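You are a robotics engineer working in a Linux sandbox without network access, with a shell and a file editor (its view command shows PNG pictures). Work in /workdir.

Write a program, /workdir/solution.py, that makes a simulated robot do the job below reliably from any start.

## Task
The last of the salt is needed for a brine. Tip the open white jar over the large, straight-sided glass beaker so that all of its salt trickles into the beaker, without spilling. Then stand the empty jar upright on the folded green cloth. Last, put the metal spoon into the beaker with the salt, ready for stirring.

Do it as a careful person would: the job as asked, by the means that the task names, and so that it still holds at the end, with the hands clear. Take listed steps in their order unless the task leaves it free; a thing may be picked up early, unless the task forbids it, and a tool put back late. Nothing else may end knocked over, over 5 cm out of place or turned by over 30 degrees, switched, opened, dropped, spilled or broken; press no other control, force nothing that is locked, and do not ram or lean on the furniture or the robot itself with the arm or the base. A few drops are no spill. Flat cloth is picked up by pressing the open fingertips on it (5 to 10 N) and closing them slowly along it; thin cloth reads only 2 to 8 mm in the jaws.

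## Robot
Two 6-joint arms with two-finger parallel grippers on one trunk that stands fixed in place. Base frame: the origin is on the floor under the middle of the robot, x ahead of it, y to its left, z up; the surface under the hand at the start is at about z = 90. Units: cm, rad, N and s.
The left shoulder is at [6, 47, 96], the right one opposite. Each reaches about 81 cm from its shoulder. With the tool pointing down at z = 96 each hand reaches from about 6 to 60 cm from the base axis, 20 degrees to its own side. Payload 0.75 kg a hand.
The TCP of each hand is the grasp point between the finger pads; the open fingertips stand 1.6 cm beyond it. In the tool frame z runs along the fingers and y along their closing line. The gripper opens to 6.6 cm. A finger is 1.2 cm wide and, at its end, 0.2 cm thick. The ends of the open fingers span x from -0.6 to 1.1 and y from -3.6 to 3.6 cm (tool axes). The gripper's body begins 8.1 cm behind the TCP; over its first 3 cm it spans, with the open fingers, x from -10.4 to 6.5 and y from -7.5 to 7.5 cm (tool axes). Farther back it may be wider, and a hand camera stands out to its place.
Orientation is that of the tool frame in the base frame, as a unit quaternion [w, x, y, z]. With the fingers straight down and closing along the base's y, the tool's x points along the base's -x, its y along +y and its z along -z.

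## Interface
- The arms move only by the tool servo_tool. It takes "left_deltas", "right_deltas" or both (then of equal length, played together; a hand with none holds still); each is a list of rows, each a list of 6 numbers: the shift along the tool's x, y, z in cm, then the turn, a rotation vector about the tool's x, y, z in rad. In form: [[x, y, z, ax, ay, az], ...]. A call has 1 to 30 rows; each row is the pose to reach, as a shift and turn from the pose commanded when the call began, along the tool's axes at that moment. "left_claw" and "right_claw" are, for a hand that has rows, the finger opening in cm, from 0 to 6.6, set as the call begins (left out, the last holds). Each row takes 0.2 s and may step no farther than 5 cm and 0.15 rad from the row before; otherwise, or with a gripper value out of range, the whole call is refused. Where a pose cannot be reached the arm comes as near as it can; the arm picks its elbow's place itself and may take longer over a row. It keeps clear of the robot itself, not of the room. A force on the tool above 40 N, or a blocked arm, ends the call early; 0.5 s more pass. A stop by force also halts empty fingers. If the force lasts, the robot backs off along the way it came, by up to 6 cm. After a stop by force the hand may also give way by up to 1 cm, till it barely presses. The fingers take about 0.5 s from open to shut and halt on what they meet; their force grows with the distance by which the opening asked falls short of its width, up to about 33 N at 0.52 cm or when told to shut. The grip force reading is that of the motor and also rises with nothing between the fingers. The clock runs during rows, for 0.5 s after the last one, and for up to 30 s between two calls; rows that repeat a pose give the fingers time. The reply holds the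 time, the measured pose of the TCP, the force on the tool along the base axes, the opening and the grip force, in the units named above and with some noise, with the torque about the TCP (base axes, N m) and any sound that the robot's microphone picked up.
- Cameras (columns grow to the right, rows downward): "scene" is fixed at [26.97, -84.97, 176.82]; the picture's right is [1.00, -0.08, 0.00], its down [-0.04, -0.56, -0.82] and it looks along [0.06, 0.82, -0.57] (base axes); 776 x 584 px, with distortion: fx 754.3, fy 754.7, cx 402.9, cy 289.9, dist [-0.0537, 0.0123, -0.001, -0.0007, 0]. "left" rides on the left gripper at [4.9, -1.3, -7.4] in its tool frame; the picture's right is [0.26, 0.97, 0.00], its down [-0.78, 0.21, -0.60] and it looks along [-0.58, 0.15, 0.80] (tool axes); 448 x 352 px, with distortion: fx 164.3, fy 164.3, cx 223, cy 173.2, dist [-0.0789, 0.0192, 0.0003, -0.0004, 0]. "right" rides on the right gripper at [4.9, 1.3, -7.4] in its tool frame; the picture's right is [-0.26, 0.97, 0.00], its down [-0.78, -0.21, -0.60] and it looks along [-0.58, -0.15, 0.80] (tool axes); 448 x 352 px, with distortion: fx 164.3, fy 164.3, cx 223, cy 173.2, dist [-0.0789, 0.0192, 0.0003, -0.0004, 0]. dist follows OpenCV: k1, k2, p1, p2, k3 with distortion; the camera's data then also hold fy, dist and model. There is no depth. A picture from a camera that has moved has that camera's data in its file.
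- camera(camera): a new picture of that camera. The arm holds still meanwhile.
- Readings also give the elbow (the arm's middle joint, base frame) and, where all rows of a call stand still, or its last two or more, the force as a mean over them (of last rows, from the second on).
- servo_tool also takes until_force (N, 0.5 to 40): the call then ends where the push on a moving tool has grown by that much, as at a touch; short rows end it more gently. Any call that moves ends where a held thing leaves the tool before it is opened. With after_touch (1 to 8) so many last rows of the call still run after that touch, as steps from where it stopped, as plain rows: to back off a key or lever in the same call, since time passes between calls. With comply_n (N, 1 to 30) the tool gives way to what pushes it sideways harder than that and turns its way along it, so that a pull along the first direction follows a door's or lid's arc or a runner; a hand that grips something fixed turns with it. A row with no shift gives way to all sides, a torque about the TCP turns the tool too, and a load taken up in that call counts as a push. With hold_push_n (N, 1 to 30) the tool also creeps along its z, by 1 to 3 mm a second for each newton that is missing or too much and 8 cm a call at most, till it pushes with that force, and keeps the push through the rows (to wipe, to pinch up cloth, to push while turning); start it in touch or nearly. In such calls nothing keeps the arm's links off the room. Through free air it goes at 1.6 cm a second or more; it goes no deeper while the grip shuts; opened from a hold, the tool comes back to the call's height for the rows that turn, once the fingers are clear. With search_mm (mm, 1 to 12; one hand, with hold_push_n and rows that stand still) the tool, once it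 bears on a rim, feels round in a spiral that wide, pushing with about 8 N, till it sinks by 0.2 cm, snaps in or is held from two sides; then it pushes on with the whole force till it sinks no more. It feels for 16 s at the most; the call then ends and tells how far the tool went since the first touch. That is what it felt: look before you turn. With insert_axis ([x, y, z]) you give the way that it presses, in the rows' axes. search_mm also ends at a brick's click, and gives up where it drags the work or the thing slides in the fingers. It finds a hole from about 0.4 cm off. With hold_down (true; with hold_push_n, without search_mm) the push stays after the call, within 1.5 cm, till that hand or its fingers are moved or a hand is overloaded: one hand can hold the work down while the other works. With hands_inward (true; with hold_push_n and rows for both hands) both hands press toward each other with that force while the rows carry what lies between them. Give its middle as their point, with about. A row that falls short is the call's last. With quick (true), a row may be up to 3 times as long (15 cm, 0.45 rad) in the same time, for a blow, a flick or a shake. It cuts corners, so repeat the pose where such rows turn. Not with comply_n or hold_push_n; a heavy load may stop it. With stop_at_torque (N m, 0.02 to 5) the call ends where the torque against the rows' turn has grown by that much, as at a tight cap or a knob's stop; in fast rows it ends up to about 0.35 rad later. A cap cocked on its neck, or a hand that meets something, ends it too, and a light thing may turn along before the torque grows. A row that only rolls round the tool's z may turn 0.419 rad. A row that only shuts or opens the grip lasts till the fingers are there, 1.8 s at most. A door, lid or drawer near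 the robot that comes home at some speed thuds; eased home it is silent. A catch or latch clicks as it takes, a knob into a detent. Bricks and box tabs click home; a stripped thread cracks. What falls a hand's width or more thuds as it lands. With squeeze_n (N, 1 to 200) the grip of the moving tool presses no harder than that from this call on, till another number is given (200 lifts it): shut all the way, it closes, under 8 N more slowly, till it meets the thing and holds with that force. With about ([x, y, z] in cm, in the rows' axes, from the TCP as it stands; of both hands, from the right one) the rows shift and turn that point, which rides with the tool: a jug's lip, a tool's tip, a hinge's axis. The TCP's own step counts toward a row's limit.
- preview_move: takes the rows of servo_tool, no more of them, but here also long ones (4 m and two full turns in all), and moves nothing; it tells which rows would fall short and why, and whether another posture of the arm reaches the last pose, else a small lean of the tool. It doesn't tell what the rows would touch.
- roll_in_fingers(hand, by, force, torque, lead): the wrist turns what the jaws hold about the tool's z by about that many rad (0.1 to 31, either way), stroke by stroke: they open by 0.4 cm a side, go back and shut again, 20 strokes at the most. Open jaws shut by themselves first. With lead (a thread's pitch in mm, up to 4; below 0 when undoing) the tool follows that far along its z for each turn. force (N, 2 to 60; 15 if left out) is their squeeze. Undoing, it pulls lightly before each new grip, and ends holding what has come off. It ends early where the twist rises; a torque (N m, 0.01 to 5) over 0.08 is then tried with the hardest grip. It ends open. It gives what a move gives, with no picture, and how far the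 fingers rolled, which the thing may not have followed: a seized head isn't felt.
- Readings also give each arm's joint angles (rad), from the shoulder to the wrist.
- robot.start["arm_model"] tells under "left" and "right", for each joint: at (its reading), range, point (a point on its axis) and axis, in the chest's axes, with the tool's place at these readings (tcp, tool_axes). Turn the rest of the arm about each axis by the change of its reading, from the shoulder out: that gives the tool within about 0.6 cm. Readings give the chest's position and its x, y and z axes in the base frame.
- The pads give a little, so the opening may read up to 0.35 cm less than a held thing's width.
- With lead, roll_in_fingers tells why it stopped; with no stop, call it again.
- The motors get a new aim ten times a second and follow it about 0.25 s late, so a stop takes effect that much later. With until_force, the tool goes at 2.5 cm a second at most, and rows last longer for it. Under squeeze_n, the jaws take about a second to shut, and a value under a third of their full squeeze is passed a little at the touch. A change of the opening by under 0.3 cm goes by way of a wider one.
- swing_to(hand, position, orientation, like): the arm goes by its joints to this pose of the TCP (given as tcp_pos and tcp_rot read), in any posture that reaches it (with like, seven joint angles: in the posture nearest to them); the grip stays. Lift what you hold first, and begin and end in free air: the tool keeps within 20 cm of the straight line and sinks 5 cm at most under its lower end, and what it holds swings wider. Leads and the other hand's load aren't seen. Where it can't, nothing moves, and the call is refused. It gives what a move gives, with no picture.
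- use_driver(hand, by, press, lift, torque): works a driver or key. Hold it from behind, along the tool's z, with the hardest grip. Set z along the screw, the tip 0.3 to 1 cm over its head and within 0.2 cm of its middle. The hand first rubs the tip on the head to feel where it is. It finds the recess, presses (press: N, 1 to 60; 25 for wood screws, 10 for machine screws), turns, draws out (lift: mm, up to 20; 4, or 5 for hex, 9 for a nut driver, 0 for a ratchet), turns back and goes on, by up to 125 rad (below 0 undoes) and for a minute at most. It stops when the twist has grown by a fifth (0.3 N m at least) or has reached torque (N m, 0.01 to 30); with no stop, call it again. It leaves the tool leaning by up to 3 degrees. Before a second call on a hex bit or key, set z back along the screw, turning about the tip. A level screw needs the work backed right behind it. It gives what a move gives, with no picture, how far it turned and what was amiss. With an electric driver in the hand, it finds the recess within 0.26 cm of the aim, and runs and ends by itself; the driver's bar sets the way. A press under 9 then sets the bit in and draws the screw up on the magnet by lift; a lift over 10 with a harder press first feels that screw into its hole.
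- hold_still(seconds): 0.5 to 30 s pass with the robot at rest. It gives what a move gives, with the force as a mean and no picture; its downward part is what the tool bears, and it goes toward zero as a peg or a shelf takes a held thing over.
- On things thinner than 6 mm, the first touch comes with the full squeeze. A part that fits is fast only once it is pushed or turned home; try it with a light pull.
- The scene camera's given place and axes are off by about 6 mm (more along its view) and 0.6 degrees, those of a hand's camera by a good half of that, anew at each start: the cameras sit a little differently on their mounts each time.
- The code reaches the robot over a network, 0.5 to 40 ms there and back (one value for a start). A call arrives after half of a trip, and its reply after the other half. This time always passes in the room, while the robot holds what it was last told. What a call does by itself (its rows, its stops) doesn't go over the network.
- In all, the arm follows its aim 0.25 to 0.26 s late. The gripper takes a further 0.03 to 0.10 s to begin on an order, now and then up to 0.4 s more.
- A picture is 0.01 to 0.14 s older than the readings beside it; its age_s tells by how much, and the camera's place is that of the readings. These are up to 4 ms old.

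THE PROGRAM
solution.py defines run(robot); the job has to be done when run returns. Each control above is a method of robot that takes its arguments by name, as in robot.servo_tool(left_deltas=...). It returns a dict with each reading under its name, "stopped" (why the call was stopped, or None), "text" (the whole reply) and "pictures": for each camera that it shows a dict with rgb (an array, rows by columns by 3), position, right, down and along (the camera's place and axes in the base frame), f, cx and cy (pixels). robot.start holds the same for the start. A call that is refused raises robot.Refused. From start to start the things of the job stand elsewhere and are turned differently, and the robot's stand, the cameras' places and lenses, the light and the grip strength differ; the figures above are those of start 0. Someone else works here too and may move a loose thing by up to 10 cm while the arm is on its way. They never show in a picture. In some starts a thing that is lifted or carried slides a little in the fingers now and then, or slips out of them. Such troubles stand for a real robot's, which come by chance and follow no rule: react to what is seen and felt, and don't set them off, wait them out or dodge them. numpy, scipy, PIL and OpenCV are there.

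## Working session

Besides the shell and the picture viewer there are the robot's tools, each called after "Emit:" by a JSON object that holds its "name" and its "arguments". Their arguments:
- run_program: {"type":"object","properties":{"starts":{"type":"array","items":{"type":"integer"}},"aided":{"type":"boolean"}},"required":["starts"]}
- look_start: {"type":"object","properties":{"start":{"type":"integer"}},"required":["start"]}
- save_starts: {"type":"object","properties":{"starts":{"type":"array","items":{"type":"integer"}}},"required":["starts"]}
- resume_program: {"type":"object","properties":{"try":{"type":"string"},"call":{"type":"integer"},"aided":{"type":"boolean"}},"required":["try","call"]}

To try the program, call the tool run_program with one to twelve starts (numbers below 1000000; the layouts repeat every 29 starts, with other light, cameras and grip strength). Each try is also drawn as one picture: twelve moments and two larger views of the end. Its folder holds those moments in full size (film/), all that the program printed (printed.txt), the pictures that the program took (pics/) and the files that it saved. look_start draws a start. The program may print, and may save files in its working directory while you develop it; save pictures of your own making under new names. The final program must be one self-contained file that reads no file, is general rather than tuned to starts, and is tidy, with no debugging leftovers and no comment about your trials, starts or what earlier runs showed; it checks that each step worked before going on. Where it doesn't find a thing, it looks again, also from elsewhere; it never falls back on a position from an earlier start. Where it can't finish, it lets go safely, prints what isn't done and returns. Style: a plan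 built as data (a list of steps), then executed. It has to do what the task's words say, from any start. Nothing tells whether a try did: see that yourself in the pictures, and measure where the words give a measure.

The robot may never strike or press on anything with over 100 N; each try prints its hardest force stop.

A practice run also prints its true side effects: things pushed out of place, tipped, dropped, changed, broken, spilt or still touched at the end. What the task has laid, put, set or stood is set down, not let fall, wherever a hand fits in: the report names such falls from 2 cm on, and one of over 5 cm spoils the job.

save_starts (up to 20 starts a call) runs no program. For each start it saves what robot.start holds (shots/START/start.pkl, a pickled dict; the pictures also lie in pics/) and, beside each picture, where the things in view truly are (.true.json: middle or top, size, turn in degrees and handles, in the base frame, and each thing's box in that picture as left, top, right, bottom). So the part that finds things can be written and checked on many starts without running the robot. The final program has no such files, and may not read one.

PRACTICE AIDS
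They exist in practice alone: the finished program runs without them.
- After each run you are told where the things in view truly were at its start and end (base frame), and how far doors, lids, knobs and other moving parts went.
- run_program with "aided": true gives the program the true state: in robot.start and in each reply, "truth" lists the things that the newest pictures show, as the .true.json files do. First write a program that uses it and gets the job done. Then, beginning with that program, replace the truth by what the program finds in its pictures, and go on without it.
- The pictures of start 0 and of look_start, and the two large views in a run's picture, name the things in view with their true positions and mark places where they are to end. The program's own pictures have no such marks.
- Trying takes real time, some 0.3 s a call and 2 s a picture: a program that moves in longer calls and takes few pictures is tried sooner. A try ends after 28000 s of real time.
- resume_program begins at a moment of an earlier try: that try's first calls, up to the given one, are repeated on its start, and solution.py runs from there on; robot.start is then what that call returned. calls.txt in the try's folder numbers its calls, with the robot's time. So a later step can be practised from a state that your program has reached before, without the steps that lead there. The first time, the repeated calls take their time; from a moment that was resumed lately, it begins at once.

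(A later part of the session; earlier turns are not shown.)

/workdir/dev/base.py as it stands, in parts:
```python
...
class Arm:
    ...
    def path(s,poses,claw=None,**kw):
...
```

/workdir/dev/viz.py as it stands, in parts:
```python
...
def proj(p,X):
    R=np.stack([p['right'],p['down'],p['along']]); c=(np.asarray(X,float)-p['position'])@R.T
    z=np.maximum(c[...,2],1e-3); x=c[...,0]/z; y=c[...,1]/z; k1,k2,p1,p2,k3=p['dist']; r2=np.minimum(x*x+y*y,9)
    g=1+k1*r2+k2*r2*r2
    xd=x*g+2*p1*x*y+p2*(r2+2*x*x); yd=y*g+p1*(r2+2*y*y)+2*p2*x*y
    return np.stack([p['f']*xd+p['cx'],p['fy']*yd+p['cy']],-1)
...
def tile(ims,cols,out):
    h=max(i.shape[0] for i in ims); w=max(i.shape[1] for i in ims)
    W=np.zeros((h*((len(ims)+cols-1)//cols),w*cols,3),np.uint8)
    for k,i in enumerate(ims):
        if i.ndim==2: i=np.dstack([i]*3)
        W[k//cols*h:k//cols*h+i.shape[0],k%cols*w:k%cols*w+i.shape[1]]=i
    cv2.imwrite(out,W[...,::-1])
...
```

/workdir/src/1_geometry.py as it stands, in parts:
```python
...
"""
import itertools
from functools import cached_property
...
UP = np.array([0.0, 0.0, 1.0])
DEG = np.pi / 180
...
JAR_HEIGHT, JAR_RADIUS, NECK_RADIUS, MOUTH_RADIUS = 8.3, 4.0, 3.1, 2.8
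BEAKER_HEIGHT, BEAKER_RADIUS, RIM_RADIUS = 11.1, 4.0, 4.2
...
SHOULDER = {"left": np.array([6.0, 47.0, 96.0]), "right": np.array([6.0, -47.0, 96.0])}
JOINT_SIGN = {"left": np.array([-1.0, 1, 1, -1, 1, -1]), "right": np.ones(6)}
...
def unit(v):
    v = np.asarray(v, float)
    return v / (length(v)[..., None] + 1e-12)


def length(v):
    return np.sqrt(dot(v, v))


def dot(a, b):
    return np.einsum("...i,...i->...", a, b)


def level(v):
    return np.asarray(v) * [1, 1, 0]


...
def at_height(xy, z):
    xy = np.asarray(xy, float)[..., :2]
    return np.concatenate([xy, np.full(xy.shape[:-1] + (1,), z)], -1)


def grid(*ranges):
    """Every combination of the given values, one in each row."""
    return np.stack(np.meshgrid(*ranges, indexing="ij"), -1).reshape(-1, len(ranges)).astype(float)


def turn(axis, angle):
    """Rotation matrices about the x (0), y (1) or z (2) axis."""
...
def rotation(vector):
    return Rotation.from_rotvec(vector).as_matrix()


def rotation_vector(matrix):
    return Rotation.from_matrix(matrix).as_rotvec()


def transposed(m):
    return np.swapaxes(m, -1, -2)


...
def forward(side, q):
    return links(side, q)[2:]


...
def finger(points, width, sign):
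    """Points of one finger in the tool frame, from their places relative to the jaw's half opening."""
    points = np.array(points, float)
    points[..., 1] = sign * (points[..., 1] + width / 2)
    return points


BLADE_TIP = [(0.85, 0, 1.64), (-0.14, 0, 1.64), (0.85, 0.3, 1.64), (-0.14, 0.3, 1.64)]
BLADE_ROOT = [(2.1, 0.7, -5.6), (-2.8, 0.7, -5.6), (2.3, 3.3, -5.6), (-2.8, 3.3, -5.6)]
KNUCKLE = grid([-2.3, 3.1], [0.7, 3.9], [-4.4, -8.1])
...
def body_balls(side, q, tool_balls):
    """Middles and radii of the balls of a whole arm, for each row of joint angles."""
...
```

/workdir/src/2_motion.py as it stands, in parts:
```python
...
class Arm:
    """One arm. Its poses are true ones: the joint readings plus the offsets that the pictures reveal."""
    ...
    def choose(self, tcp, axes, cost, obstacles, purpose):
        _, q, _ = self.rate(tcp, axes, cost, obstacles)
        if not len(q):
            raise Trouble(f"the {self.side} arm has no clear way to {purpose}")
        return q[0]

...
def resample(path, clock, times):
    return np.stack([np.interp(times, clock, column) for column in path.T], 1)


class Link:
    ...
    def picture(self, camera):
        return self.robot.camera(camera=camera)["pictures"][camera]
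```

View /workdir/pics/v.png

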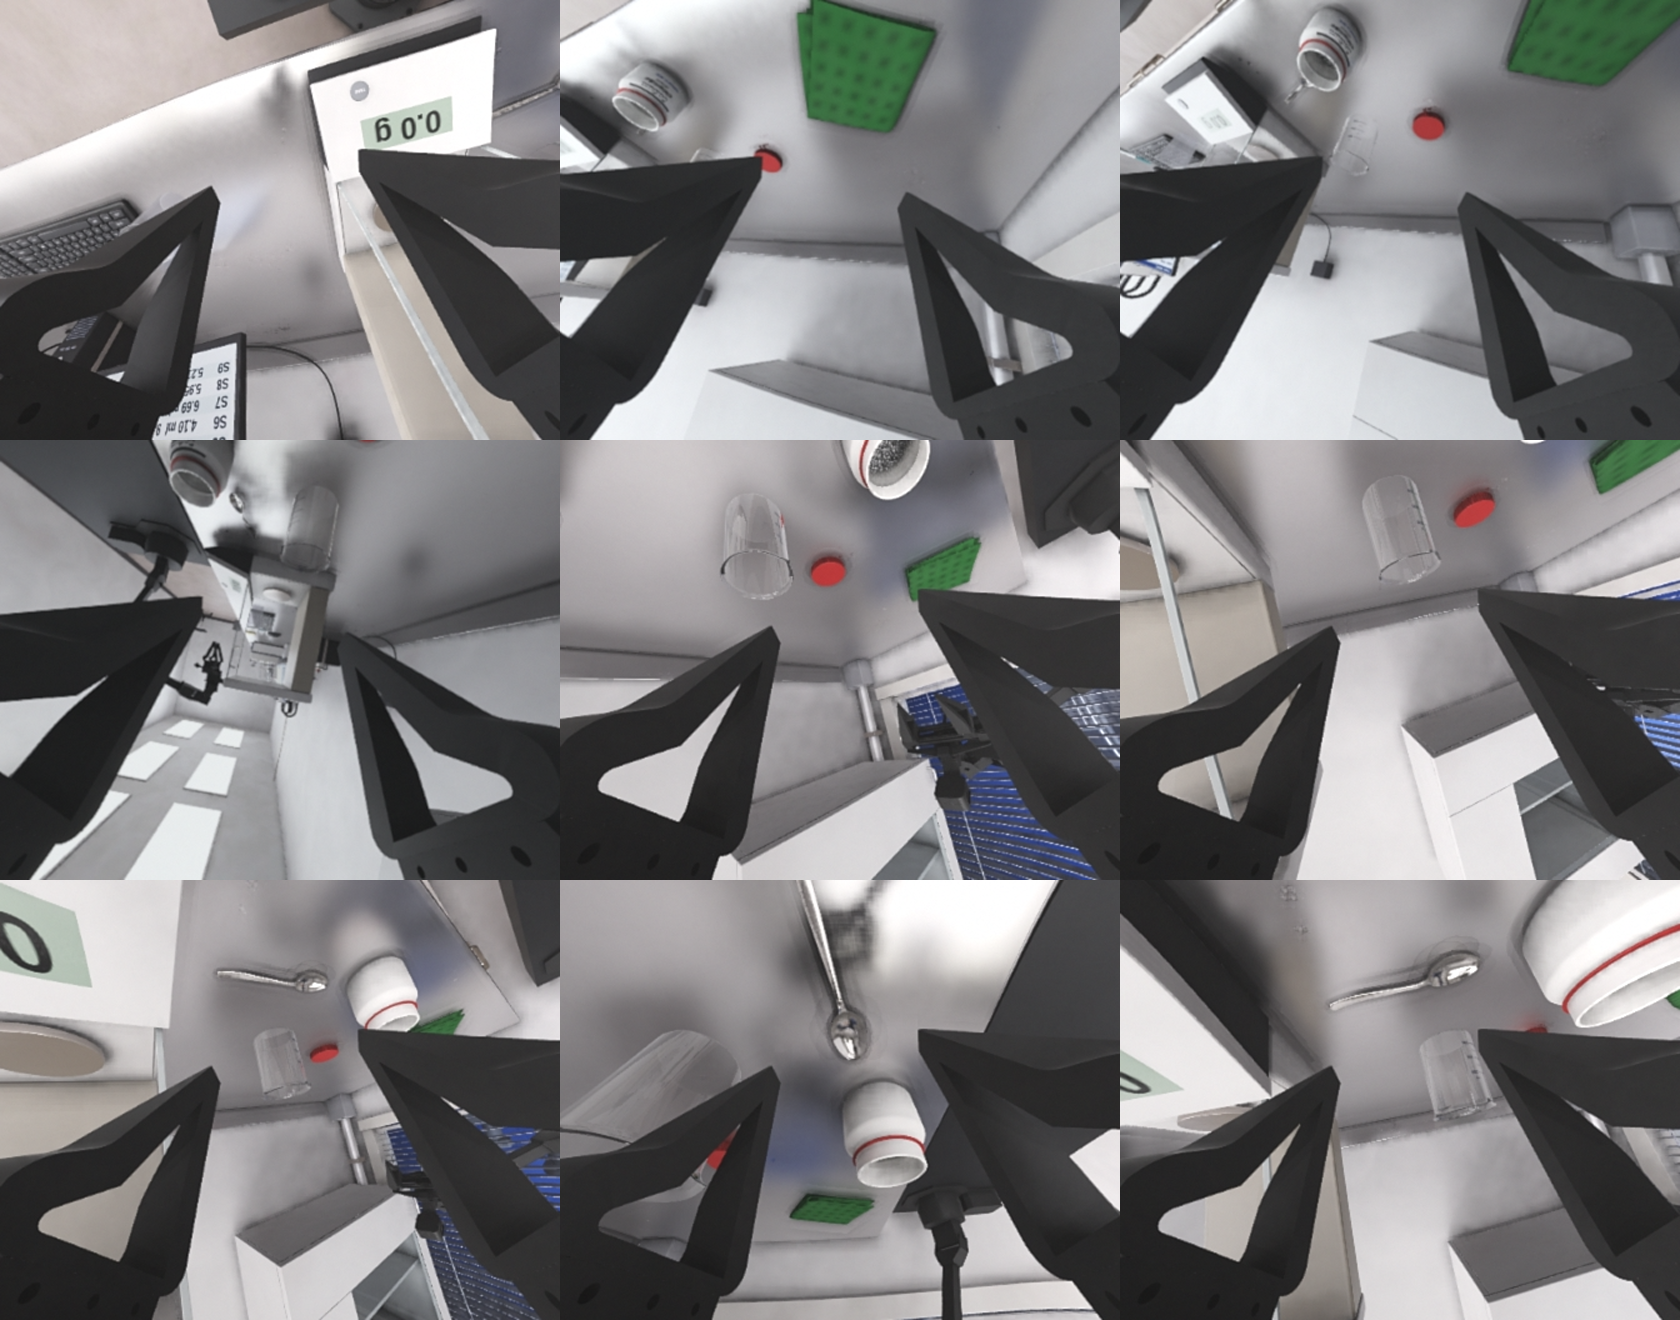

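```bash
cd /workdir; sed -i 's/^import itertools$/import itertools\nfrom collections import namedtuple/' src/1_geometry.py
cat > src/3_vision.py <<'E'


# ---------------------------------------------------------------- pictures

def sample(image, pixels, outside=0.0):
    return map_coordinates(image, [pixels[..., 1], pixels[..., 0]], order=1, cval=outside)


def blurred(image, sigma):
    return cv2.GaussianBlur(image, (0, 0), float(sigma))


def across(directions):
    return unit(directions[..., ::-1] * [-1, 1])


class View:
    """One picture, the camera that took it, and how far each pixel sees before something known is in the way."""

    def __init__(self, camera, picture):
        self.camera, self.rgb = camera, picture["rgb"]
        self.focal, self.distortion = picture["f"], np.array(picture["dist"], float)
        self.lens = np.array([[picture["f"], 0, picture["cx"]], [0, picture["fy"], picture["cy"]], [0, 0, 1.0]])
        self.position = np.array(picture["position"], float)
        self.axes = rotation(rotation_vector(np.stack([picture[k] for k in ("right", "down", "along")], 1)))
        self.sight = np.full(self.rgb.shape[:2], 300, np.float32)

    @cached_property
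    def colours(self):
        return blurred(self.rgb.astype(np.float32), 0.6) + 10

    @cached_property
    def grey(self):
        return np.log(self.colours.mean(2))

    def tint(self, channel):
        tint = np.log(self.colours[..., channel] / np.delete(self.colours, channel, 2).max(2))
        return tint - np.median(tint)

    @cached_property
    def red(self):
        return self.tint(0)

    @cached_property
    def grain(self):
        """The direction across edges as cosine and sine of twice its angle; near zero where there is none."""
        gy, gx = np.gradient(self.grey)
        xx, yy, xy = (blurred(product, 0.9) for product in (gx * gx, gy * gy, gx * gy))
        energy = xx + yy + 0.008 ** 2 + 2 * np.median(xx + yy)
        return np.dstack([(xx - yy) / energy, 2 * xy / energy])

    def pixels(self, local):
        """Pixels of points that are given in the camera's own frame."""
        k1, k2, p1, p2, k3 = self.distortion
        depth = np.maximum(local[..., 2], 1e-3)
        x, y = local[..., 0] / depth, local[..., 1] / depth
        r2 = np.minimum(x * x + y * y, 9)
        gain = 1 + r2 * (k1 + r2 * (k2 + r2 * k3)) + 2 * np.clip(p1 * y + p2 * x, -0.1, 0.1)
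        return np.stack([x * gain + p2 * r2, y * gain + p1 * r2], -1) * self.lens.diagonal()[:2] + self.lens[:2, 2]

    def project(self, points):
        return self.pixels((points - self.position) @ self.axes)

    def sees(self, points):
        return sample(self.sight, self.project(points)) > length(points - self.position)

    def trace(self, outline):
        """Pixels, normals, pixels per cm and visibility of an outline's points."""
        pixels, far = self.project(outline.points), length(outline.points - self.position)
        normals = across(self.project(outline.points + 0.01 * outline.tangents) - pixels)
        return pixels, normals, self.focal / far, outline.shown & (sample(self.sight, pixels) > far)

    def hide_behind(self, corners, far=None):
        """Note that a convex body with these corners is in the way."""
        hull = cv2.convexHull(np.clip(self.project(corners), -3000, 3000).astype(np.int32))
        mask = cv2.fillConvexPoly(np.zeros(self.sight.shape, np.uint8), hull, 1)
        mask = cv2.dilate(mask, np.ones((7, 7))) > 0
        far = length(corners.mean(0) - self.position) if far is None else far
        self.sight[mask] = np.minimum(self.sight[mask], far)

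    def hide_behind_balls(self, middles, radii):
        depth, far = (middles - self.position) @ self.axes[:, 2], length(middles - self.position)
        layer, pixels = self.sight.copy(), self.project(middles)
        for k in np.argsort(-far):
            if depth[k] > max(0.45 * far[k], 8):
                cv2.circle(layer, pixels[k].astype(int), int(self.focal * (radii[k] + 0.6) / depth[k]), far[k], -1)
        self.sight = np.minimum(self.sight, layer)

    def straight_lines(self):
        """Each straight edge as the normal of its plane, its middle ray (camera frame) and its angle's spread."""
        lens, size = self.lens.copy(), self.rgb.shape[1::-1]
        if self.camera != "scene":
            lens[:2] *= [1.3, 1.3, 1.45]
            size = tuple(int(1.45 * n) for n in size)
        maps = cv2.initUndistortRectifyMap(self.lens, self.distortion, None, lens, size, cv2.CV_32FC1)
        flat = cv2.remap(self.rgb.mean(2, dtype=np.float32), *maps, cv2.INTER_CUBIC, borderMode=cv2.BORDER_REPLICATE)
        flat = np.clip(128 + 2 * (flat - blurred(flat, 12)), 0, 255).astype(np.uint8)
        free = cv2.erode(cv2.remap(self.sight, *maps, cv2.INTER_NEAREST), np.ones((7, 7)))
        found = cv2.createLineSegmentDetector().detect(flat)[0]
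        ends = np.zeros((0, 2, 2)) if found is None else found.reshape(-1, 2, 2).astype(float)
        ends = ends[(length(ends[:, 0] - ends[:, 1]) > 18) & (sample(free, ends.mean(1)) > 25)]
        rays = unit(np.dstack([(ends - lens[:2, 2]) / lens.diagonal()[:2], np.ones(ends.shape[:2])]))
        return (unit(np.cross(rays[:, 0], rays[:, 1])), unit(rays.sum(1)),
                np.hypot(0.006, 0.4 / length(ends[:, 0] - ends[:, 1])))


# ---------------------------------------------------------------- the outlines of things

Outline = namedtuple("Outline", "points tangents kinds shown")
EDGE, FAINT, BRIGHT, RED = range(4)


def round_outline(top, frame, eye, rims, sides):
    """Outline of a turned body, seen from eye. Its circles are given as (radius, depth under the top)."""
    top, axis = top[..., None, :], frame[..., None, :, 2]
    height = dot(eye - top, axis)
    aside = eye - top - height[..., None] * axis
    far, front = length(aside) + 1e-9, unit(aside)
    flank = np.cross(axis, front)
    parts = []

    def outward(angle):
        return np.cos(angle)[..., None] * front + np.sin(angle)[..., None] * flank

    for (radius, depth), whole, count, kind, shown in rims(height / np.hypot(height, far)):
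        extent = np.full(far.shape, np.pi) if whole else np.arccos(np.minimum(radius / far, 1))
        angle = extent * np.linspace(-1, 1, 2 * count + 1)[1::2]
        parts.append((top - depth * axis + radius * outward(angle), outward(angle + np.pi / 2), kind,
                      shown & (extent > 0.6)))
    for (start, end, count, kind), sign in itertools.product(sides, (1, -1)):
        radius, depth = np.linspace(start, end, count).T
        slope = (end[0] - start[0]) / (end[1] - start[1])
        cosine = (start[0] - slope * (height + start[1])) / far
        out = outward(sign * np.arccos(np.clip(cosine, -1, 1)))
        points = top - depth[:, None] * axis + radius[:, None] * out
        parts.append((points, np.broadcast_to(slope * out - axis, points.shape), kind, np.abs(cosine) < 0.8))
    return Outline(np.concatenate([p[0] for p in parts], -2), np.concatenate([p[1] for p in parts], -2),
                   np.concatenate([np.full(p[0].shape[-2], p[2]) for p in parts]),
                   np.concatenate([np.broadcast_to(p[3], p[0].shape[:-1]) for p in parts], -1))


def jar_outline(top, frame, eye):
    def rims(elevation):
        return [((3.24, 1.54), False, 26, RED, True),
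                ((2.94, 0.0), True, 28, BRIGHT, elevation > 0.2),
                ((NECK_RADIUS - 0.03, 0.0), False, 18, EDGE, elevation < 0.02),
                ((JAR_RADIUS - 0.1, 8.1), False, 12, EDGE, True)]
    return round_outline(top, frame, eye, rims, [((NECK_RADIUS, 0.3), (NECK_RADIUS, 1.1), 3, EDGE),
                                                 ((JAR_RADIUS, 3.4), (JAR_RADIUS, 7.4), 9, EDGE)])


def beaker_outline(top, frame, eye):
    def rims(_):
        return [((RIM_RADIUS - 0.1, 0.1), True, 36, FAINT, True),
                ((BEAKER_RADIUS - 0.1, BEAKER_HEIGHT - 0.1), False, 12, FAINT, True)]
    return round_outline(top, frame, eye, rims, [((BEAKER_RADIUS, 1.2), (BEAKER_RADIUS, 10.2), 14, FAINT)])


def wire_outline(lines, spacing, kind):
    """An outline function for a rigid thing that is drawn by polylines in its own frame."""
    points, tangents = [], []
    for line in lines:
        line = np.array(line, float)
        run = np.r_[0, np.cumsum(length(np.diff(line, axis=0)))]
        marks = np.arange(spacing / 2, run[-1], spacing)
        points.append(resample(line, run, marks))
        tangents.append(unit(resample(line, run, marks + 0.2) - resample(line, run, marks - 0.2)))
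    points, tangents = np.vstack(points), np.vstack(tangents)

    def outline(origin, frame, _):
        return Outline(origin[..., None, :] + points @ transposed(frame), tangents @ transposed(frame),
                       np.full(len(points), kind), np.ones(len(points), bool))
    return outline


# The spoon's edge from the handle's end to the bowl's tip: place along it, half width, height.
SPOON_EDGE = np.array([(-7, 0, .2), (-6.7, .45, .2), (-5, .5, .4), (-3, .42, .7), (-1, .32, 1.0), (1, .25, 1.2), (2.3, .3, 1.0),
                       (2.9, .85, .85), (3.7, 1.3, .8), (4.6, 1.45, .8), (5.6, 1.27, .8), (6.5, .8, .8), (7, 0, .8)])
spoon_outline = wire_outline([SPOON_EDGE, SPOON_EDGE * [1, -1, 1]], 0.5, EDGE)

# The balance, from the middle of its foot: the case of the chamber and the sloping display before it.
BALANCE_CASE = grid([-6.1, 17.5], [-10.2, 10.2], [0, 37])
BALANCE_DISPLAY = np.array([(-18.3, -10, 4), (-18.3, 10, 4), (-7, 10, 9), (-7, -10, 9)])
balance_outline = wire_outline([BALANCE_CASE[[1, 3, 7, 5, 1]], BALANCE_CASE[[3, 2, 6, 7]],
                                BALANCE_DISPLAY[[0, 1, 2, 3, 0]]], 2.5, EDGE)


# ---------------------------------------------------------------- fitting

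def solve(misfit, start, prior, spread, tolerances):
    """Robust least squares with a prior. misfit maps rows of parameters to rows of errors."""
    x, nudge = np.array(start, float), 1e-3 * spread
    for tolerance in tolerances:
        errors = misfit(x + np.vstack([0 * nudge, np.diag(nudge)]))
        slopes = (errors[1:] - errors[0]) / nudge[:, None]
        weighted = slopes / (1 + (errors[0] / tolerance) ** 2) ** 2
        information = weighted @ slopes.T + np.diag(spread ** -2.0)
        x = x - np.linalg.solve(information, weighted @ errors[0] + (x - prior) / spread ** 2)
    return x, np.linalg.inv(information)


def likeness(view, outline, slack):
    """For each pose of an outline: how well the picture bears it out (up to 1), and what share of it is in sight."""
    pixels, normals, scale, shown = view.trace(outline)
    sigma = np.clip(slack * np.median(scale[..., 0]), 0.3, 8)
    grain = blurred(view.grain, sigma)
    marks = (sample(grain[..., 0], pixels) * (normals[..., 0] ** 2 - normals[..., 1] ** 2)
             + sample(grain[..., 1], pixels) * 2 * normals[..., 0] * normals[..., 1])
    ring = outline.kinds == RED
    if ring.any():
        red, at = blurred(np.clip(view.red / 0.25, 0, 1.3), sigma), pixels[..., ring, :]
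        off = normals[..., ring, :] * (0.6 * scale[..., ring, None] + 1.5 * sigma + 1)
        marks[..., ring] = 1.5 * (sample(red, at) - np.maximum(sample(red, at + off), sample(red, at - off))) - 0.3
    count = np.sum(outline.shown, -1) + 1e-9
    return (marks * shown).sum(-1) / count, shown.sum(-1) / count


def edge_offsets(view, outline, reach):
    """How far along its normal each point of an outline lies from its edge in the picture, and how surely."""
    pixels, normals, scale, shown = view.trace(outline)
    offsets = np.arange(-reach, reach + 0.1, 0.5)

    def profile(image, shift):
        return sample(image, pixels[:, None] + (offsets + shift)[..., None] * normals[:, None], np.nan)

    def step(shift):
        return np.abs(profile(view.grey, shift + 1) - profile(view.grey, shift - 1))

    def ridge(image, wide):
        return (sum(profile(image, k * wide / 3) for k in (-1, 0, 1)) / 3
                - (profile(image, wide) + profile(image, -wide)) / 2)

    wide = 0.25 * scale[:, None]
    strength = np.nan_to_num(np.choose(outline.kinds[:, None], [
        step(0) / 0.08, (step(-1) + step(0) + step(1)) / 0.15,
        ridge(view.grey, wide + 1) / 0.07, ridge(view.red, wide + 2) / 0.1]))
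    before, at, after = strength[:, :-2], strength[:, 1:-1], strength[:, 2:]
    peaks = np.maximum(at, 0) * (at >= before) * (at > after)
    best = np.arange(len(at)), (np.sqrt(peaks) * np.exp(-0.4 * (offsets[1:-1] / reach) ** 2)).argmax(1)
    between = (before - after)[best] / np.minimum((before - 2 * at + after)[best], -1e-6) / 4
    return (pixels + (offsets[1:-1][best[1]] + np.clip(between, -0.25, 0.25))[:, None] * normals, normals,
            np.clip(peaks[best] - 0.15, 0, 1) * shown)


Fit = namedtuple("Fit", "view origin frame covariance quality share")


def fit(view, shape, origin, frame, spread):
    """Draw a shape onto the edges near it; spread tells how far it may shift and turn on each axis."""
    def posed(x):
        return origin + x[..., :3], rotation(x[..., 3:]) @ frame

    x, scale = np.zeros(6), view.focal / length(origin - view.position)
    for reach in (0.35, 0.2, 0.12):
        reach = np.ceil(1.5 + reach * scale)
        targets, normals, sure = edge_offsets(view, shape(*posed(x), view.position), reach)

        def misfit(rows):
            return dot(view.project(shape(*posed(rows), view.position).points) - targets, normals) * np.sqrt(sure)
        x, covariance = solve(misfit, x, 0, spread, [reach, reach / 2, reach / 3])
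    support, share = likeness(view, shape(*posed(x), view.position), 0.03)
    return Fit(view, *posed(x), covariance[:3, :3], support / max(share, 1e-6), share)
E
cat > src/4_calibration.py <<'E'


# ---------------------------------------------------------------- calibration

FINGER_EDGES = np.array([[(1.69, 2.11, -2.67), (0.87, 0.4, 1.33)], [(0.7, 0, 1.64), (0.0, 0, 1.64)],
                         [(-0.14, 0, 1.64), (-2.63, 0.69, -5.17)]])
OFFSET_SPREAD = np.array([3, 1.3, 1.7, 5, 3.5, 5]) * DEG
CAMERA_SLOT = {"left": slice(0, 6), "right": slice(6, 12), "scene": slice(12, 18)}


def camera_mount(view, arm):
    """Place and axes of a hand's camera in its tool frame, refined by where it sees the fingers."""
    tcp, axes = forward(arm.side, arm.reading)
    place, frame = (view.position - tcp) @ axes, axes.T @ view.axes
    along = np.linspace(FINGER_EDGES[:, 0], FINGER_EDGES[:, 1], 21)
    points, ahead = (np.vstack([finger(along[1 + sign * k::2][:10].reshape(-1, 3), arm.width, sign)
                                for sign in (1, -1)]) for k in (0, 1))

    def project(x, points):
        return view.pixels((points - place - x[..., None, :3]) @ rotation(x[..., 3:]) @ frame)

    x, light = np.zeros(6), np.exp(view.grey)
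    for reach in (25, 14, 8, 4, 2):
        pixels = project(x, points)
        normals = across(project(x, ahead) - pixels)
        offsets = np.arange(-reach - 3, reach + 1.1, 0.25)
        profile = sample(light, pixels[:, None] + offsets[:, None] * normals[:, None])
        rise = (profile[:, 16:] - profile[:, 8:-8]) * (profile[:, :-16] < 85) * (profile[:, :-16] > 0)
        targets, clear = pixels + offsets[12 + rise.argmax(1), None] * normals, rise.max(1) > 12
        x, _ = solve(lambda rows: 2 * clear * dot(project(rows, points) - targets, normals),
                     x, 0, np.repeat([0.3, 0.005], 3), [3 * reach, 2 * reach, reach])
    return place + x[:3], rotation(x[3:]) @ frame


class Calibration:
    """Adjusts the joint offsets, the scene camera and the places of things to all that has been seen.

    The edges of the room run along the base axes, which shows how a camera is turned; things of
    known height that are seen from several sides show where it is.
    """

    def __init__(self, arms, views):
        self.arms = arms
        self.mounts = {side: camera_mount(views[side], arm) for side, arm in arms.items()}
        self.mounts["scene"] = views["scene"].position, views["scene"].axes
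        self.values = np.zeros(18)
        self.spread = np.r_[OFFSET_SPREAD, OFFSET_SPREAD, [0.7] * 3, [0.6 * DEG] * 3]
        self.shots, self.lines, self.sightings = [], [], []

    def camera_pose(self, camera, reading, values):
        (place, frame), own = self.mounts[camera], values[..., CAMERA_SLOT[camera]]
        if camera == "scene":
            return place + own[..., :3], rotation(own[..., 3:]) @ frame
        tcp, axes = forward(camera, reading + own)
        return tcp + axes @ place, axes @ frame

    def register(self, view):
        view.shot = len(self.shots)
        self.shots.append((view.camera, self.arms[view.camera].reading if view.camera in self.arms else None))
        self.place(view)

    def place(self, view):
        view.position, view.axes = self.camera_pose(*self.shots[view.shot], self.values)

    def add_lines(self, view):
        self.lines.append((view.shot, *view.straight_lines()))

    def new_mark(self, origin):
        """A place on the bench to be adjusted; returns where among the values its x and y are kept."""
        self.values, self.spread = np.r_[self.values, origin[:2]], np.r_[self.spread, 5, 5]
        return slice(len(self.values) - 2, len(self.values))

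    def add_sighting(self, mark, height, seen):
        view = seen.view
        local = (seen.origin - view.position) @ view.axes
        covariance = 3 * view.axes.T @ seen.covariance @ view.axes + 0.01 * np.eye(3) + 1e-4 * np.outer(local, local)
        self.sightings.append((view.shot, mark, height, local, np.linalg.cholesky(np.linalg.inv(covariance))))

    def misfit(self, rows):
        poses = [self.camera_pose(camera, reading, rows) for camera, reading in self.shots]
        errors = []
        for shot, normals, rays, spread in self.lines:
            to_base = transposed(poses[shot][1])
            skew = np.abs(normals @ to_base) / np.sqrt(np.maximum(1 - (rays @ to_base) ** 2, 0.01))
            errors.append(skew.min(-1) / spread)
        for shot, mark, height, local, weights in self.sightings:
            position, axes = poses[shot]
            expected = np.einsum("ri,rij->rj", at_height(rows[:, mark], height) - position, axes)
            errors.append((expected - local) @ weights)
        return np.hstack(errors)

    def adjust(self, views, rough=False):
        lines = sum(len(spread) for *_, spread in self.lines)
        tolerances = [np.r_[np.full(lines, t), np.full(3 * len(self.sightings), 2 * t)]
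                      for t in ((12, 9, 7, 5, 4, 3, 2.5, 2, 2, 1.5, 1.5, 1.5) if rough else (3, 2, 1.5, 1.5))]
        prior = np.r_[np.zeros(18), self.values[18:]]
        self.values, _ = solve(self.misfit, self.values, prior, self.spread, tolerances)
        for side, arm in self.arms.items():
            arm.offsets = self.values[CAMERA_SLOT[side]].copy()
        for view in views:
            self.place(view)
E
cat > dev/off.py <<'E'
import sys,pickle,glob,time; sys.path.insert(0,'dev')
from viz import tile,zoom
exec(''.join(open(f).read() for f in sorted(glob.glob('src/*.py'))))
np.set_printoptions(suppress=True,precision=2,linewidth=200)
def overlay(v,outs,S=2,pad=None,cols=((0,255,0),(255,0,255),(0,200,255),(255,255,0)),mask=False):
    im=v.rgb.copy()
    if mask: im[v.sight<200,2]=160
    im=cv2.resize(im,None,fx=S,fy=S,interpolation=cv2.INTER_CUBIC); A=[]
    for k,o in enumerate(outs):
        U,_,_,sh=v.trace(o); A.append(U[sh])
        for u in U[sh]: cv2.circle(im,(int((u[0]+.5)*S),int((u[1]+.5)*S)),1,cols[k%4],-1)
    if pad and len(np.vstack(A)):
        U=np.vstack(A); l,t=np.maximum((U.min(0)-pad)*S,0).astype(int); r,b=((U.max(0)+pad)*S).astype(int); im=im[t:b,l:r]
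    return im
E
cat > dev/t1.py <<'E'
exec(open('dev/off.py').read())
class L: pass
def load(run):
    log=pickle.load(open(run+'/log.pkl','rb')); link=L(); A={s:Arm(link,s) for s in SHOULDER}
    def st(e): link.reply={**{s+'_joint angles':np.insert(e['q'][s]*JOINT_SIGN[s],2,0) for s in A},**{s+'_width':e['w'][s] for s in A}}
    st(log[0]); V=[View(e['cam'],e['pic']) for e in log]; C=Calibration(A,{v.camera:v for v in V[:3]})
    T={t['name']:t for e in log for t in e['truth']}
    for k,(e,v) in enumerate(zip(log,V)):
        st(e); C.register(v)
        for s,a in A.items():
            if s==v.camera:
                p,R=a.pose
                for sg in(1,-1):
                    for P in(BLADE_TIP+BLADE_ROOT,KNUCKLE): v.hide_behind(p+finger(P,a.width,sg)@R.T,0)
            else: v.hide_behind_balls(*body_balls(s,a.q,a.balls))
        if v.camera!='scene' or k==0: C.add_lines(v)
    C.adjust(V,True)
    return log,V,C,T
def refine(v,shape,o,F,r=1.5):
    g=np.linspace(-r,r,11); G=o+grid(g,g,g[::2]*.7); s,sh=likeness(v,shape(G,F,v.position),.15)
    return fit(v,shape,G[(s-.2*sh).argmax()],F,np.array([1,1,1,.005,.005,.001]))
def full(run,pr=True):
    log,V,C,T=load(run)
    if pr: print(run,np.degrees(C.values[:12]),C.values[12:15],np.degrees(C.values[15:18]))
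    for n,shape,h in(('salt jar',jar_outline,98.3),('large beaker',beaker_outline,101.1)):
        o=at_height(T[n]['centre'],h); m=C.new_mark(o)
        if not pr: C.spread[-2:]=.03
        for v in V:
            f=refine(v,shape,o,np.eye(3))
            if f.share>.4:
                if pr: print('  ',n,v.shot,v.camera,f.origin-o,round(f.quality,2),round(f.share,2),np.sqrt(f.covariance.diagonal()))
                if f.quality>.4: C.add_sighting(m,h,f)
    C.adjust(V,True)
    if pr:
        print(np.degrees(C.values[:12]),C.values[12:15],np.degrees(C.values[15:18]),C.values[18:]-np.r_[T['salt jar']['centre'][:2],T['large beaker']['centre'][:2]])
        print(np.array([V[s].position+V[s].axes@l-at_height(C.values[m],h) for s,m,h,l,w in C.sightings]).T)
    return V,C,T
if __name__=='__main__':
    for run in sys.argv[1:]: V,C,T=full(run)
    ims=[]
    for v in V:
        if v.camera!='scene': ims.append(overlay(v,[jar_outline(at_height(T['salt jar']['centre'],98.3),np.eye(3),v.position),beaker_outline(at_height(T['large beaker']['centre'],101.1),np.eye(3),v.position),
          spoon_outline(at_height(T['sample spoon']['centre'],90),turn(2,T['sample spoon']['yaw']*DEG),0),balance_outline(at_height(T['analytical balance']['centre'],90),np.eye(3),0)],1.25,mask=True))
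    tile(ims[1:],3,'pics/v.png')
E
time python3 dev/t1.py runs/007_start0 runs/007_start6
```

```text
runs/007_start0 [-1.14 -0.04 -0.07  2.96 -1.07 -0.41  0.08 -0.27 -0.46  0.86  0.27  1.03] [0. 0. 0.] [ 0.29 -0.17 -0.22]
   salt jar 0 scene [ 0.02  1.99 -1.6 ] 1.07 1.0 [0.06 0.53 0.4 ]
   salt jar 1 left [0.16 0.65 0.69] 1.06 0.63 [0.08 0.19 0.23]
   salt jar 3 left [ 0.4  -0.08  0.07] 0.92 1.0 [0.07 0.07 0.17]
   salt jar 6 right [-0.27  1.47 -0.5 ] 0.63 0.93 [0.08 0.41 0.24]
   salt jar 7 right [-0.15  0.48  0.13] 0.99 0.54 [0.19 0.34 0.17]
   salt jar 8 scene [-0.09  1.11 -1.02] 0.97 0.58 [0.1  0.7  0.51]
   salt jar 11 right [-0.11  0.19  0.25] 0.44 1.0 [0.1  0.42 0.08]
   large beaker 0 scene [ 0.03  0.73 -0.49] 0.36 1.0 [0.15 0.53 0.43]
   large beaker 4 left [-0.18  0.12  0.46] 0.47 1.0 [0.27 0.11 0.26]
   large beaker 5 left [ 0.15 -0.13 -0.07] 0.48 0.43 [0.05 0.1  0.17]
   large beaker 6 right [ 0.01  0.65 -0.25] 0.54 1.0 [0.21 0.23 0.22]
   large beaker 7 right [-0.39  0.2   0.39] 0.65 1.0 [0.14 0.07 0.08]
   large beaker 8 scene [ 0.03  0.73 -0.51] 0.35 1.0 [0.15 0.53 0.43]
   large beaker 9 right [-0.29  0.01  0.35] 0.76 1.0 [0.22 0.15 0.06]
   large beaker 10 right [0.07 0.17 0.15] 0.49 0.54 [0.26 0.06 0.08]
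[-1.07 -0.81  0.9   2.95 -1.21 -0.35 -0.04  0.05 -0.6   0.87  0.18  0.96] [ 0.08 -0.14  0.42] [ 0.31 -0.17 -0.22] [-0.07  0.26 -0.07  0.22]
[[ 0.17 -0.18  0.14  0.02  0.05  0.06  0.2  -0.24  0.    0.29 -0.18 -0.12  0.29]
 [ 1.61  0.42 -0.13  1.24  0.26  0.73 -0.07  0.29 -0.19  0.44  0.02 -0.15 -0.04]
 [-1.15  0.53 -0.16 -0.69 -0.13 -0.57  0.03  0.36  0.1  -0.42  0.17  0.17 -0.1 ]]
runs/007_start6 [ 1.56  0.15  0.25 -2.46 -0.9   2.09 -0.77 -0.17 -0.29  2.18  0.5   1.18] [0. 0. 0.] [-0.1  -0.38  0.11]
   salt jar 0 scene [ 0.41  0.3  -0.51] 1.12 1.0 [0.2  0.34 0.44]
   salt jar 3 left [-0.38 -0.47  0.29] 0.67 1.0 [0.05 0.27 0.18]
   salt jar 4 left [-0.22 -0.43  0.07] 0.85 1.0 [0.07 0.15 0.19]
   salt jar 5 left [ 0.44  0.95 -0.21] 0.77 0.83 [0.11 0.2  0.2 ]
   salt jar 6 right [-0.08  0.14  0.19] 1.09 0.49 [0.05 0.14 0.19]
   salt jar 9 right [ 0.1   0.62 -0.07] 1.09 0.76 [0.07 0.2  0.12]
   salt jar 10 right [-0.06  0.23  0.05] 1.06 1.0 [0.03 0.08 0.05]
   salt jar 11 right [0.16 0.47 0.02] 1.16 0.63 [0.08 0.1  0.06]
   large beaker 0 scene [-0.39 -0.45  0.63] 0.68 1.0 [0.28 0.3  0.4 ]
   large beaker 4 left [ 0.22 -1.24 -1.04] 0.43 0.87 [0.32 0.35 0.31]
   large beaker 5 left [ 0.48  0.05 -1.24] 0.57 1.0 [0.05 0.24 0.2 ]
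   large beaker 6 right [ 0.43  0.43 -0.93] 0.55 1.0 [0.13 0.06 0.15]
   large beaker 7 right [0.04 0.18 0.07] 0.68 1.0 [0.14 0.07 0.1 ]
   large beaker 8 scene [-0.69 -0.73  0.98] 0.63 0.88 [0.31 0.32 0.43]
   large beaker 9 right [-0.17  0.09  0.38] 0.63 1.0 [0.2  0.15 0.1 ]
   large beaker 11 right [0.15 0.27 0.18] 0.58 0.92 [0.16 0.08 0.06]
[ 1.55 -0.83  1.02 -2.43 -0.76  2.02 -0.68 -0.79  0.54  2.13  0.32  1.26] [-0.4   0.05 -0.11] [-0.09 -0.36  0.12] [-0.33 -0.04 -0.47 -0.06]
[[ 0.31 -0.47 -0.11  0.36 -0.01  0.16 -0.01  0.23 -0.35  0.48  0.53  0.64  0.26 -0.64  0.03  0.37]
 [ 0.41 -0.22  0.07  1.17 -0.01  0.49  0.09  0.24 -0.33 -0.7   0.28  0.29  0.05 -0.61 -0.03  0.1 ]
 [-0.62  0.27  0.22  0.18  0.11 -0.34  0.06 -0.13  0.51 -0.87 -0.84 -1.01 -0.14  0.87  0.1   0.02]]
real	0m3.343s
user	0m3.315s
sys	0m0.261s
```

View /workdir/pics/v.png

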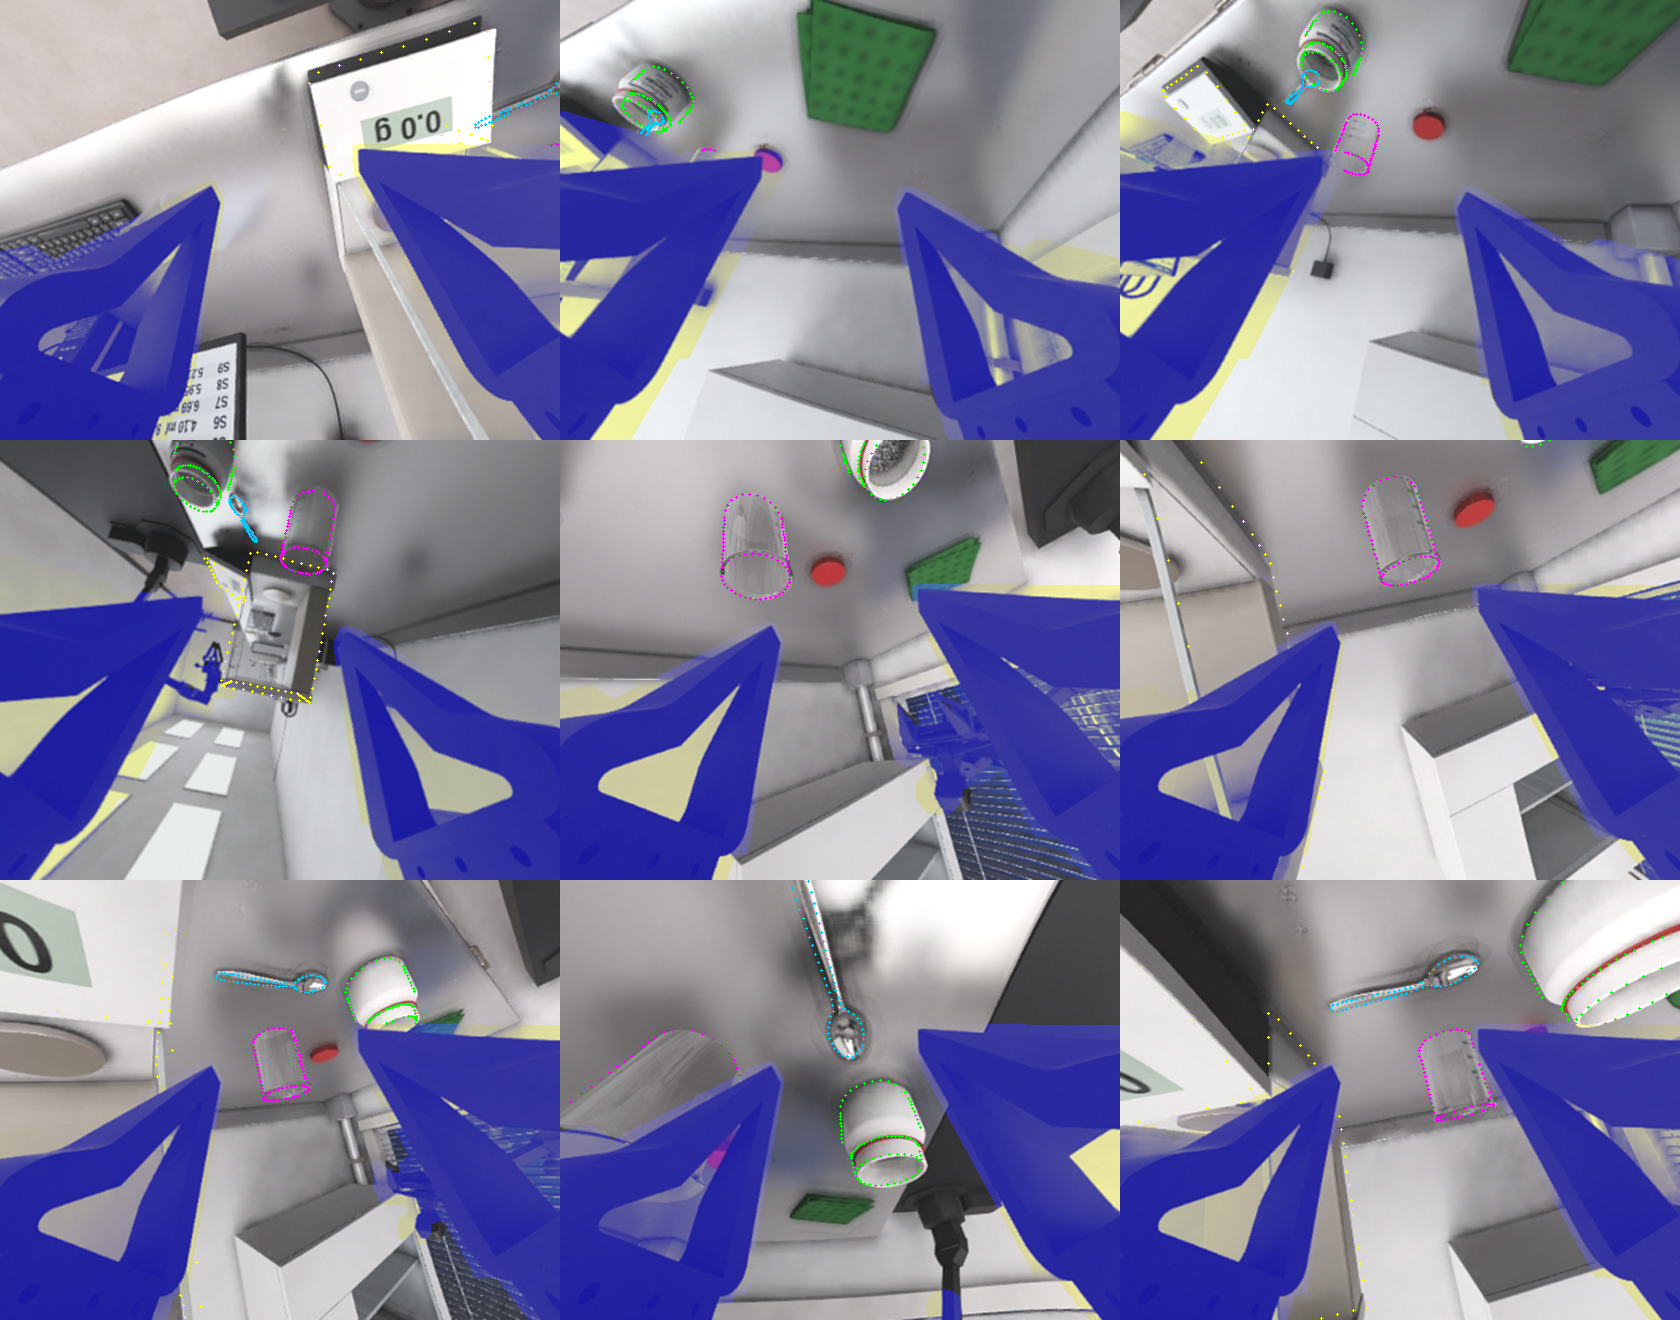

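```bash
cd /workdir; cat > dev/t2.py <<'E'
exec(open('dev/t1.py').read().split("if __name__")[0])
R={}
for run in sorted(glob.glob('runs/007*')):
    log=pickle.load(open(run+'/log.pkl','rb'))
    for s in SHOULDER:
        M=[]
        for e in log:
            if e['cam']==s:
                a=L(); a.side=s; a.reading=e['q'][s]; a.width=e['w'][s]; v=View(s,e['pic']); p,F=camera_mount(v,a); M.append(np.r_[p,np.degrees(rotation_vector(F@(forward(s,a.reading)[1].T@v.axes).T))])
        print(run,s,M[0],np.mean(M,0),np.std(M,0))
    V,C,T=full(run,False)
    for n,shape,h,parts in(('salt jar',jar_outline,98.3,dict(ring=np.r_[0:26],rim=np.r_[26:54],top=np.r_[54:72],bot=np.r_[72:84],neck=np.r_[84:90],body=np.r_[90:108])),('large beaker',beaker_outline,101.1,dict(brim=np.r_[0:36],bbot=np.r_[36:48],bside=np.r_[48:76]))):
        o=at_height(T[n]['centre'],h)
        for v in V:
            f=refine(v,shape,o,np.eye(3))
            if f.share>.9 and f.quality>(.8 if h<100 else .5):
                oo=v.position+unit(f.origin-v.position)*length(o-v.position)
                c=UP*(h-90)/2; oo=v.position+unit(f.origin-c-v.position)*length(o-c-v.position)+c
                O=shape(oo,np.eye(3),v.position); t,nr,su=edge_offsets(v,O,3); px,_,sc,_=v.trace(O)
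                out=unit(level(O.points-oo)); g=dot(v.project(O.points+.01*out)-px,nr)/.01; gz=dot(v.project(O.points-.01*UP)-px,nr)/.01; d=dot(t-px,nr)
                for k,i in parts.items(): R.setdefault((k,v.camera=='scene'),[]).append(np.c_[g[i],gz[i],d[i],su[i]])
for k in sorted(R):
    A=np.vstack(R[k]); A=A[A[:,3]>.3]
    if len(A)>5:
        x,_=solve(lambda r:r@A[:,:2].T-A[:,2],[0,0],0,np.array([.3,.3]),[2,1,1]); print(k,len(A),'dr,ddepth',x,np.median(np.abs(A[:,:2]@x-A[:,2])).round(2))
E
python3 dev/t2.py
```

```text
runs/007_start0 left [ 4.32 -1.12 -6.78 -0.28  0.01  0.27] [ 4.32 -1.11 -6.77 -0.31 -0.12  0.27] [0.   0.01 0.01 0.04 0.08 0.03]
runs/007_start0 right [ 5.01  1.33 -6.95  0.05 -0.08 -0.1 ] [ 5.01  1.34 -6.97  0.06 -0.17 -0.04] [0.01 0.02 0.01 0.08 0.05 0.1 ]
runs/007_start11 left [ 4.64 -1.38 -7.17 -0.19  0.33  0.07] [ 4.65 -1.36 -7.17 -0.09  0.21  0.13] [0.   0.01 0.01 0.06 0.08 0.08]
runs/007_start11 right [ 4.54  1.34 -7.24  0.09  0.25  0.15] [ 4.53  1.35 -7.26  0.17  0.23  0.14] [0.01 0.01 0.01 0.04 0.05 0.03]
runs/007_start6 left [ 4.86 -1.46 -7.74  0.34  0.38 -1.24] [ 4.66 -1.1  -6.98 -0.12  0.25 -0.3 ] [0.11 0.21 0.44 0.27 0.08 0.54]
runs/007_start6 right [ 4.37  0.89 -6.7   0.21 -0.14 -0.05] [ 4.37  0.89 -6.72  0.23 -0.19 -0.07] [0.01 0.01 0.01 0.05 0.07 0.05]
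runs/007_start9 left [ 5.01 -0.99 -7.72 -0.02 -0.12 -0.27] [ 5.01 -0.98 -7.72 -0.02 -0.07 -0.18] [0.   0.01 0.01 0.04 0.03 0.05]
runs/007_start9 right [ 4.88  1.1  -6.97  0.12 -0.07 -0.27] [ 4.9   1.13 -7.06 -0.02 -0.08 -0.04] [0.03 0.05 0.2  0.29 0.14 0.27]
('bbot', False) 158 dr,ddepth [-0.05 -0.03] 0.45
('bbot', True) 20 dr,ddepth [ 0.06 -0.13] 0.4
('body', False) 87 dr,ddepth [0.03 0.  ] 0.26
('body', True) 72 dr,ddepth [0. 0.] 0.13
('bot', False) 58 dr,ddepth [ 0.04 -0.32] 0.3
('bot', True) 48 dr,ddepth [ 0.01 -0.24] 0.14
('brim', False) 511 dr,ddepth [ 0.1  -0.01] 0.66
('brim', True) 70 dr,ddepth [0.1  0.01] 0.46
('bside', False) 409 dr,ddepth [-0.02  0.  ] 0.4
('bside', True) 56 dr,ddepth [-0.01  0.  ] 0.3
('neck', False) 30 dr,ddepth [0.01 0.  ] 0.25
('neck', True) 24 dr,ddepth [-0.01  0.  ] 0.15
('rim', False) 140 dr,ddepth [0.04 0.03] 0.26
('rim', True) 112 dr,ddepth [0.01 0.15] 0.19
('ring', False) 130 dr,ddepth [ 0.   -0.01] 0.1
('ring', True) 104 dr,ddepth [-0.02 -0.02] 0.08
```

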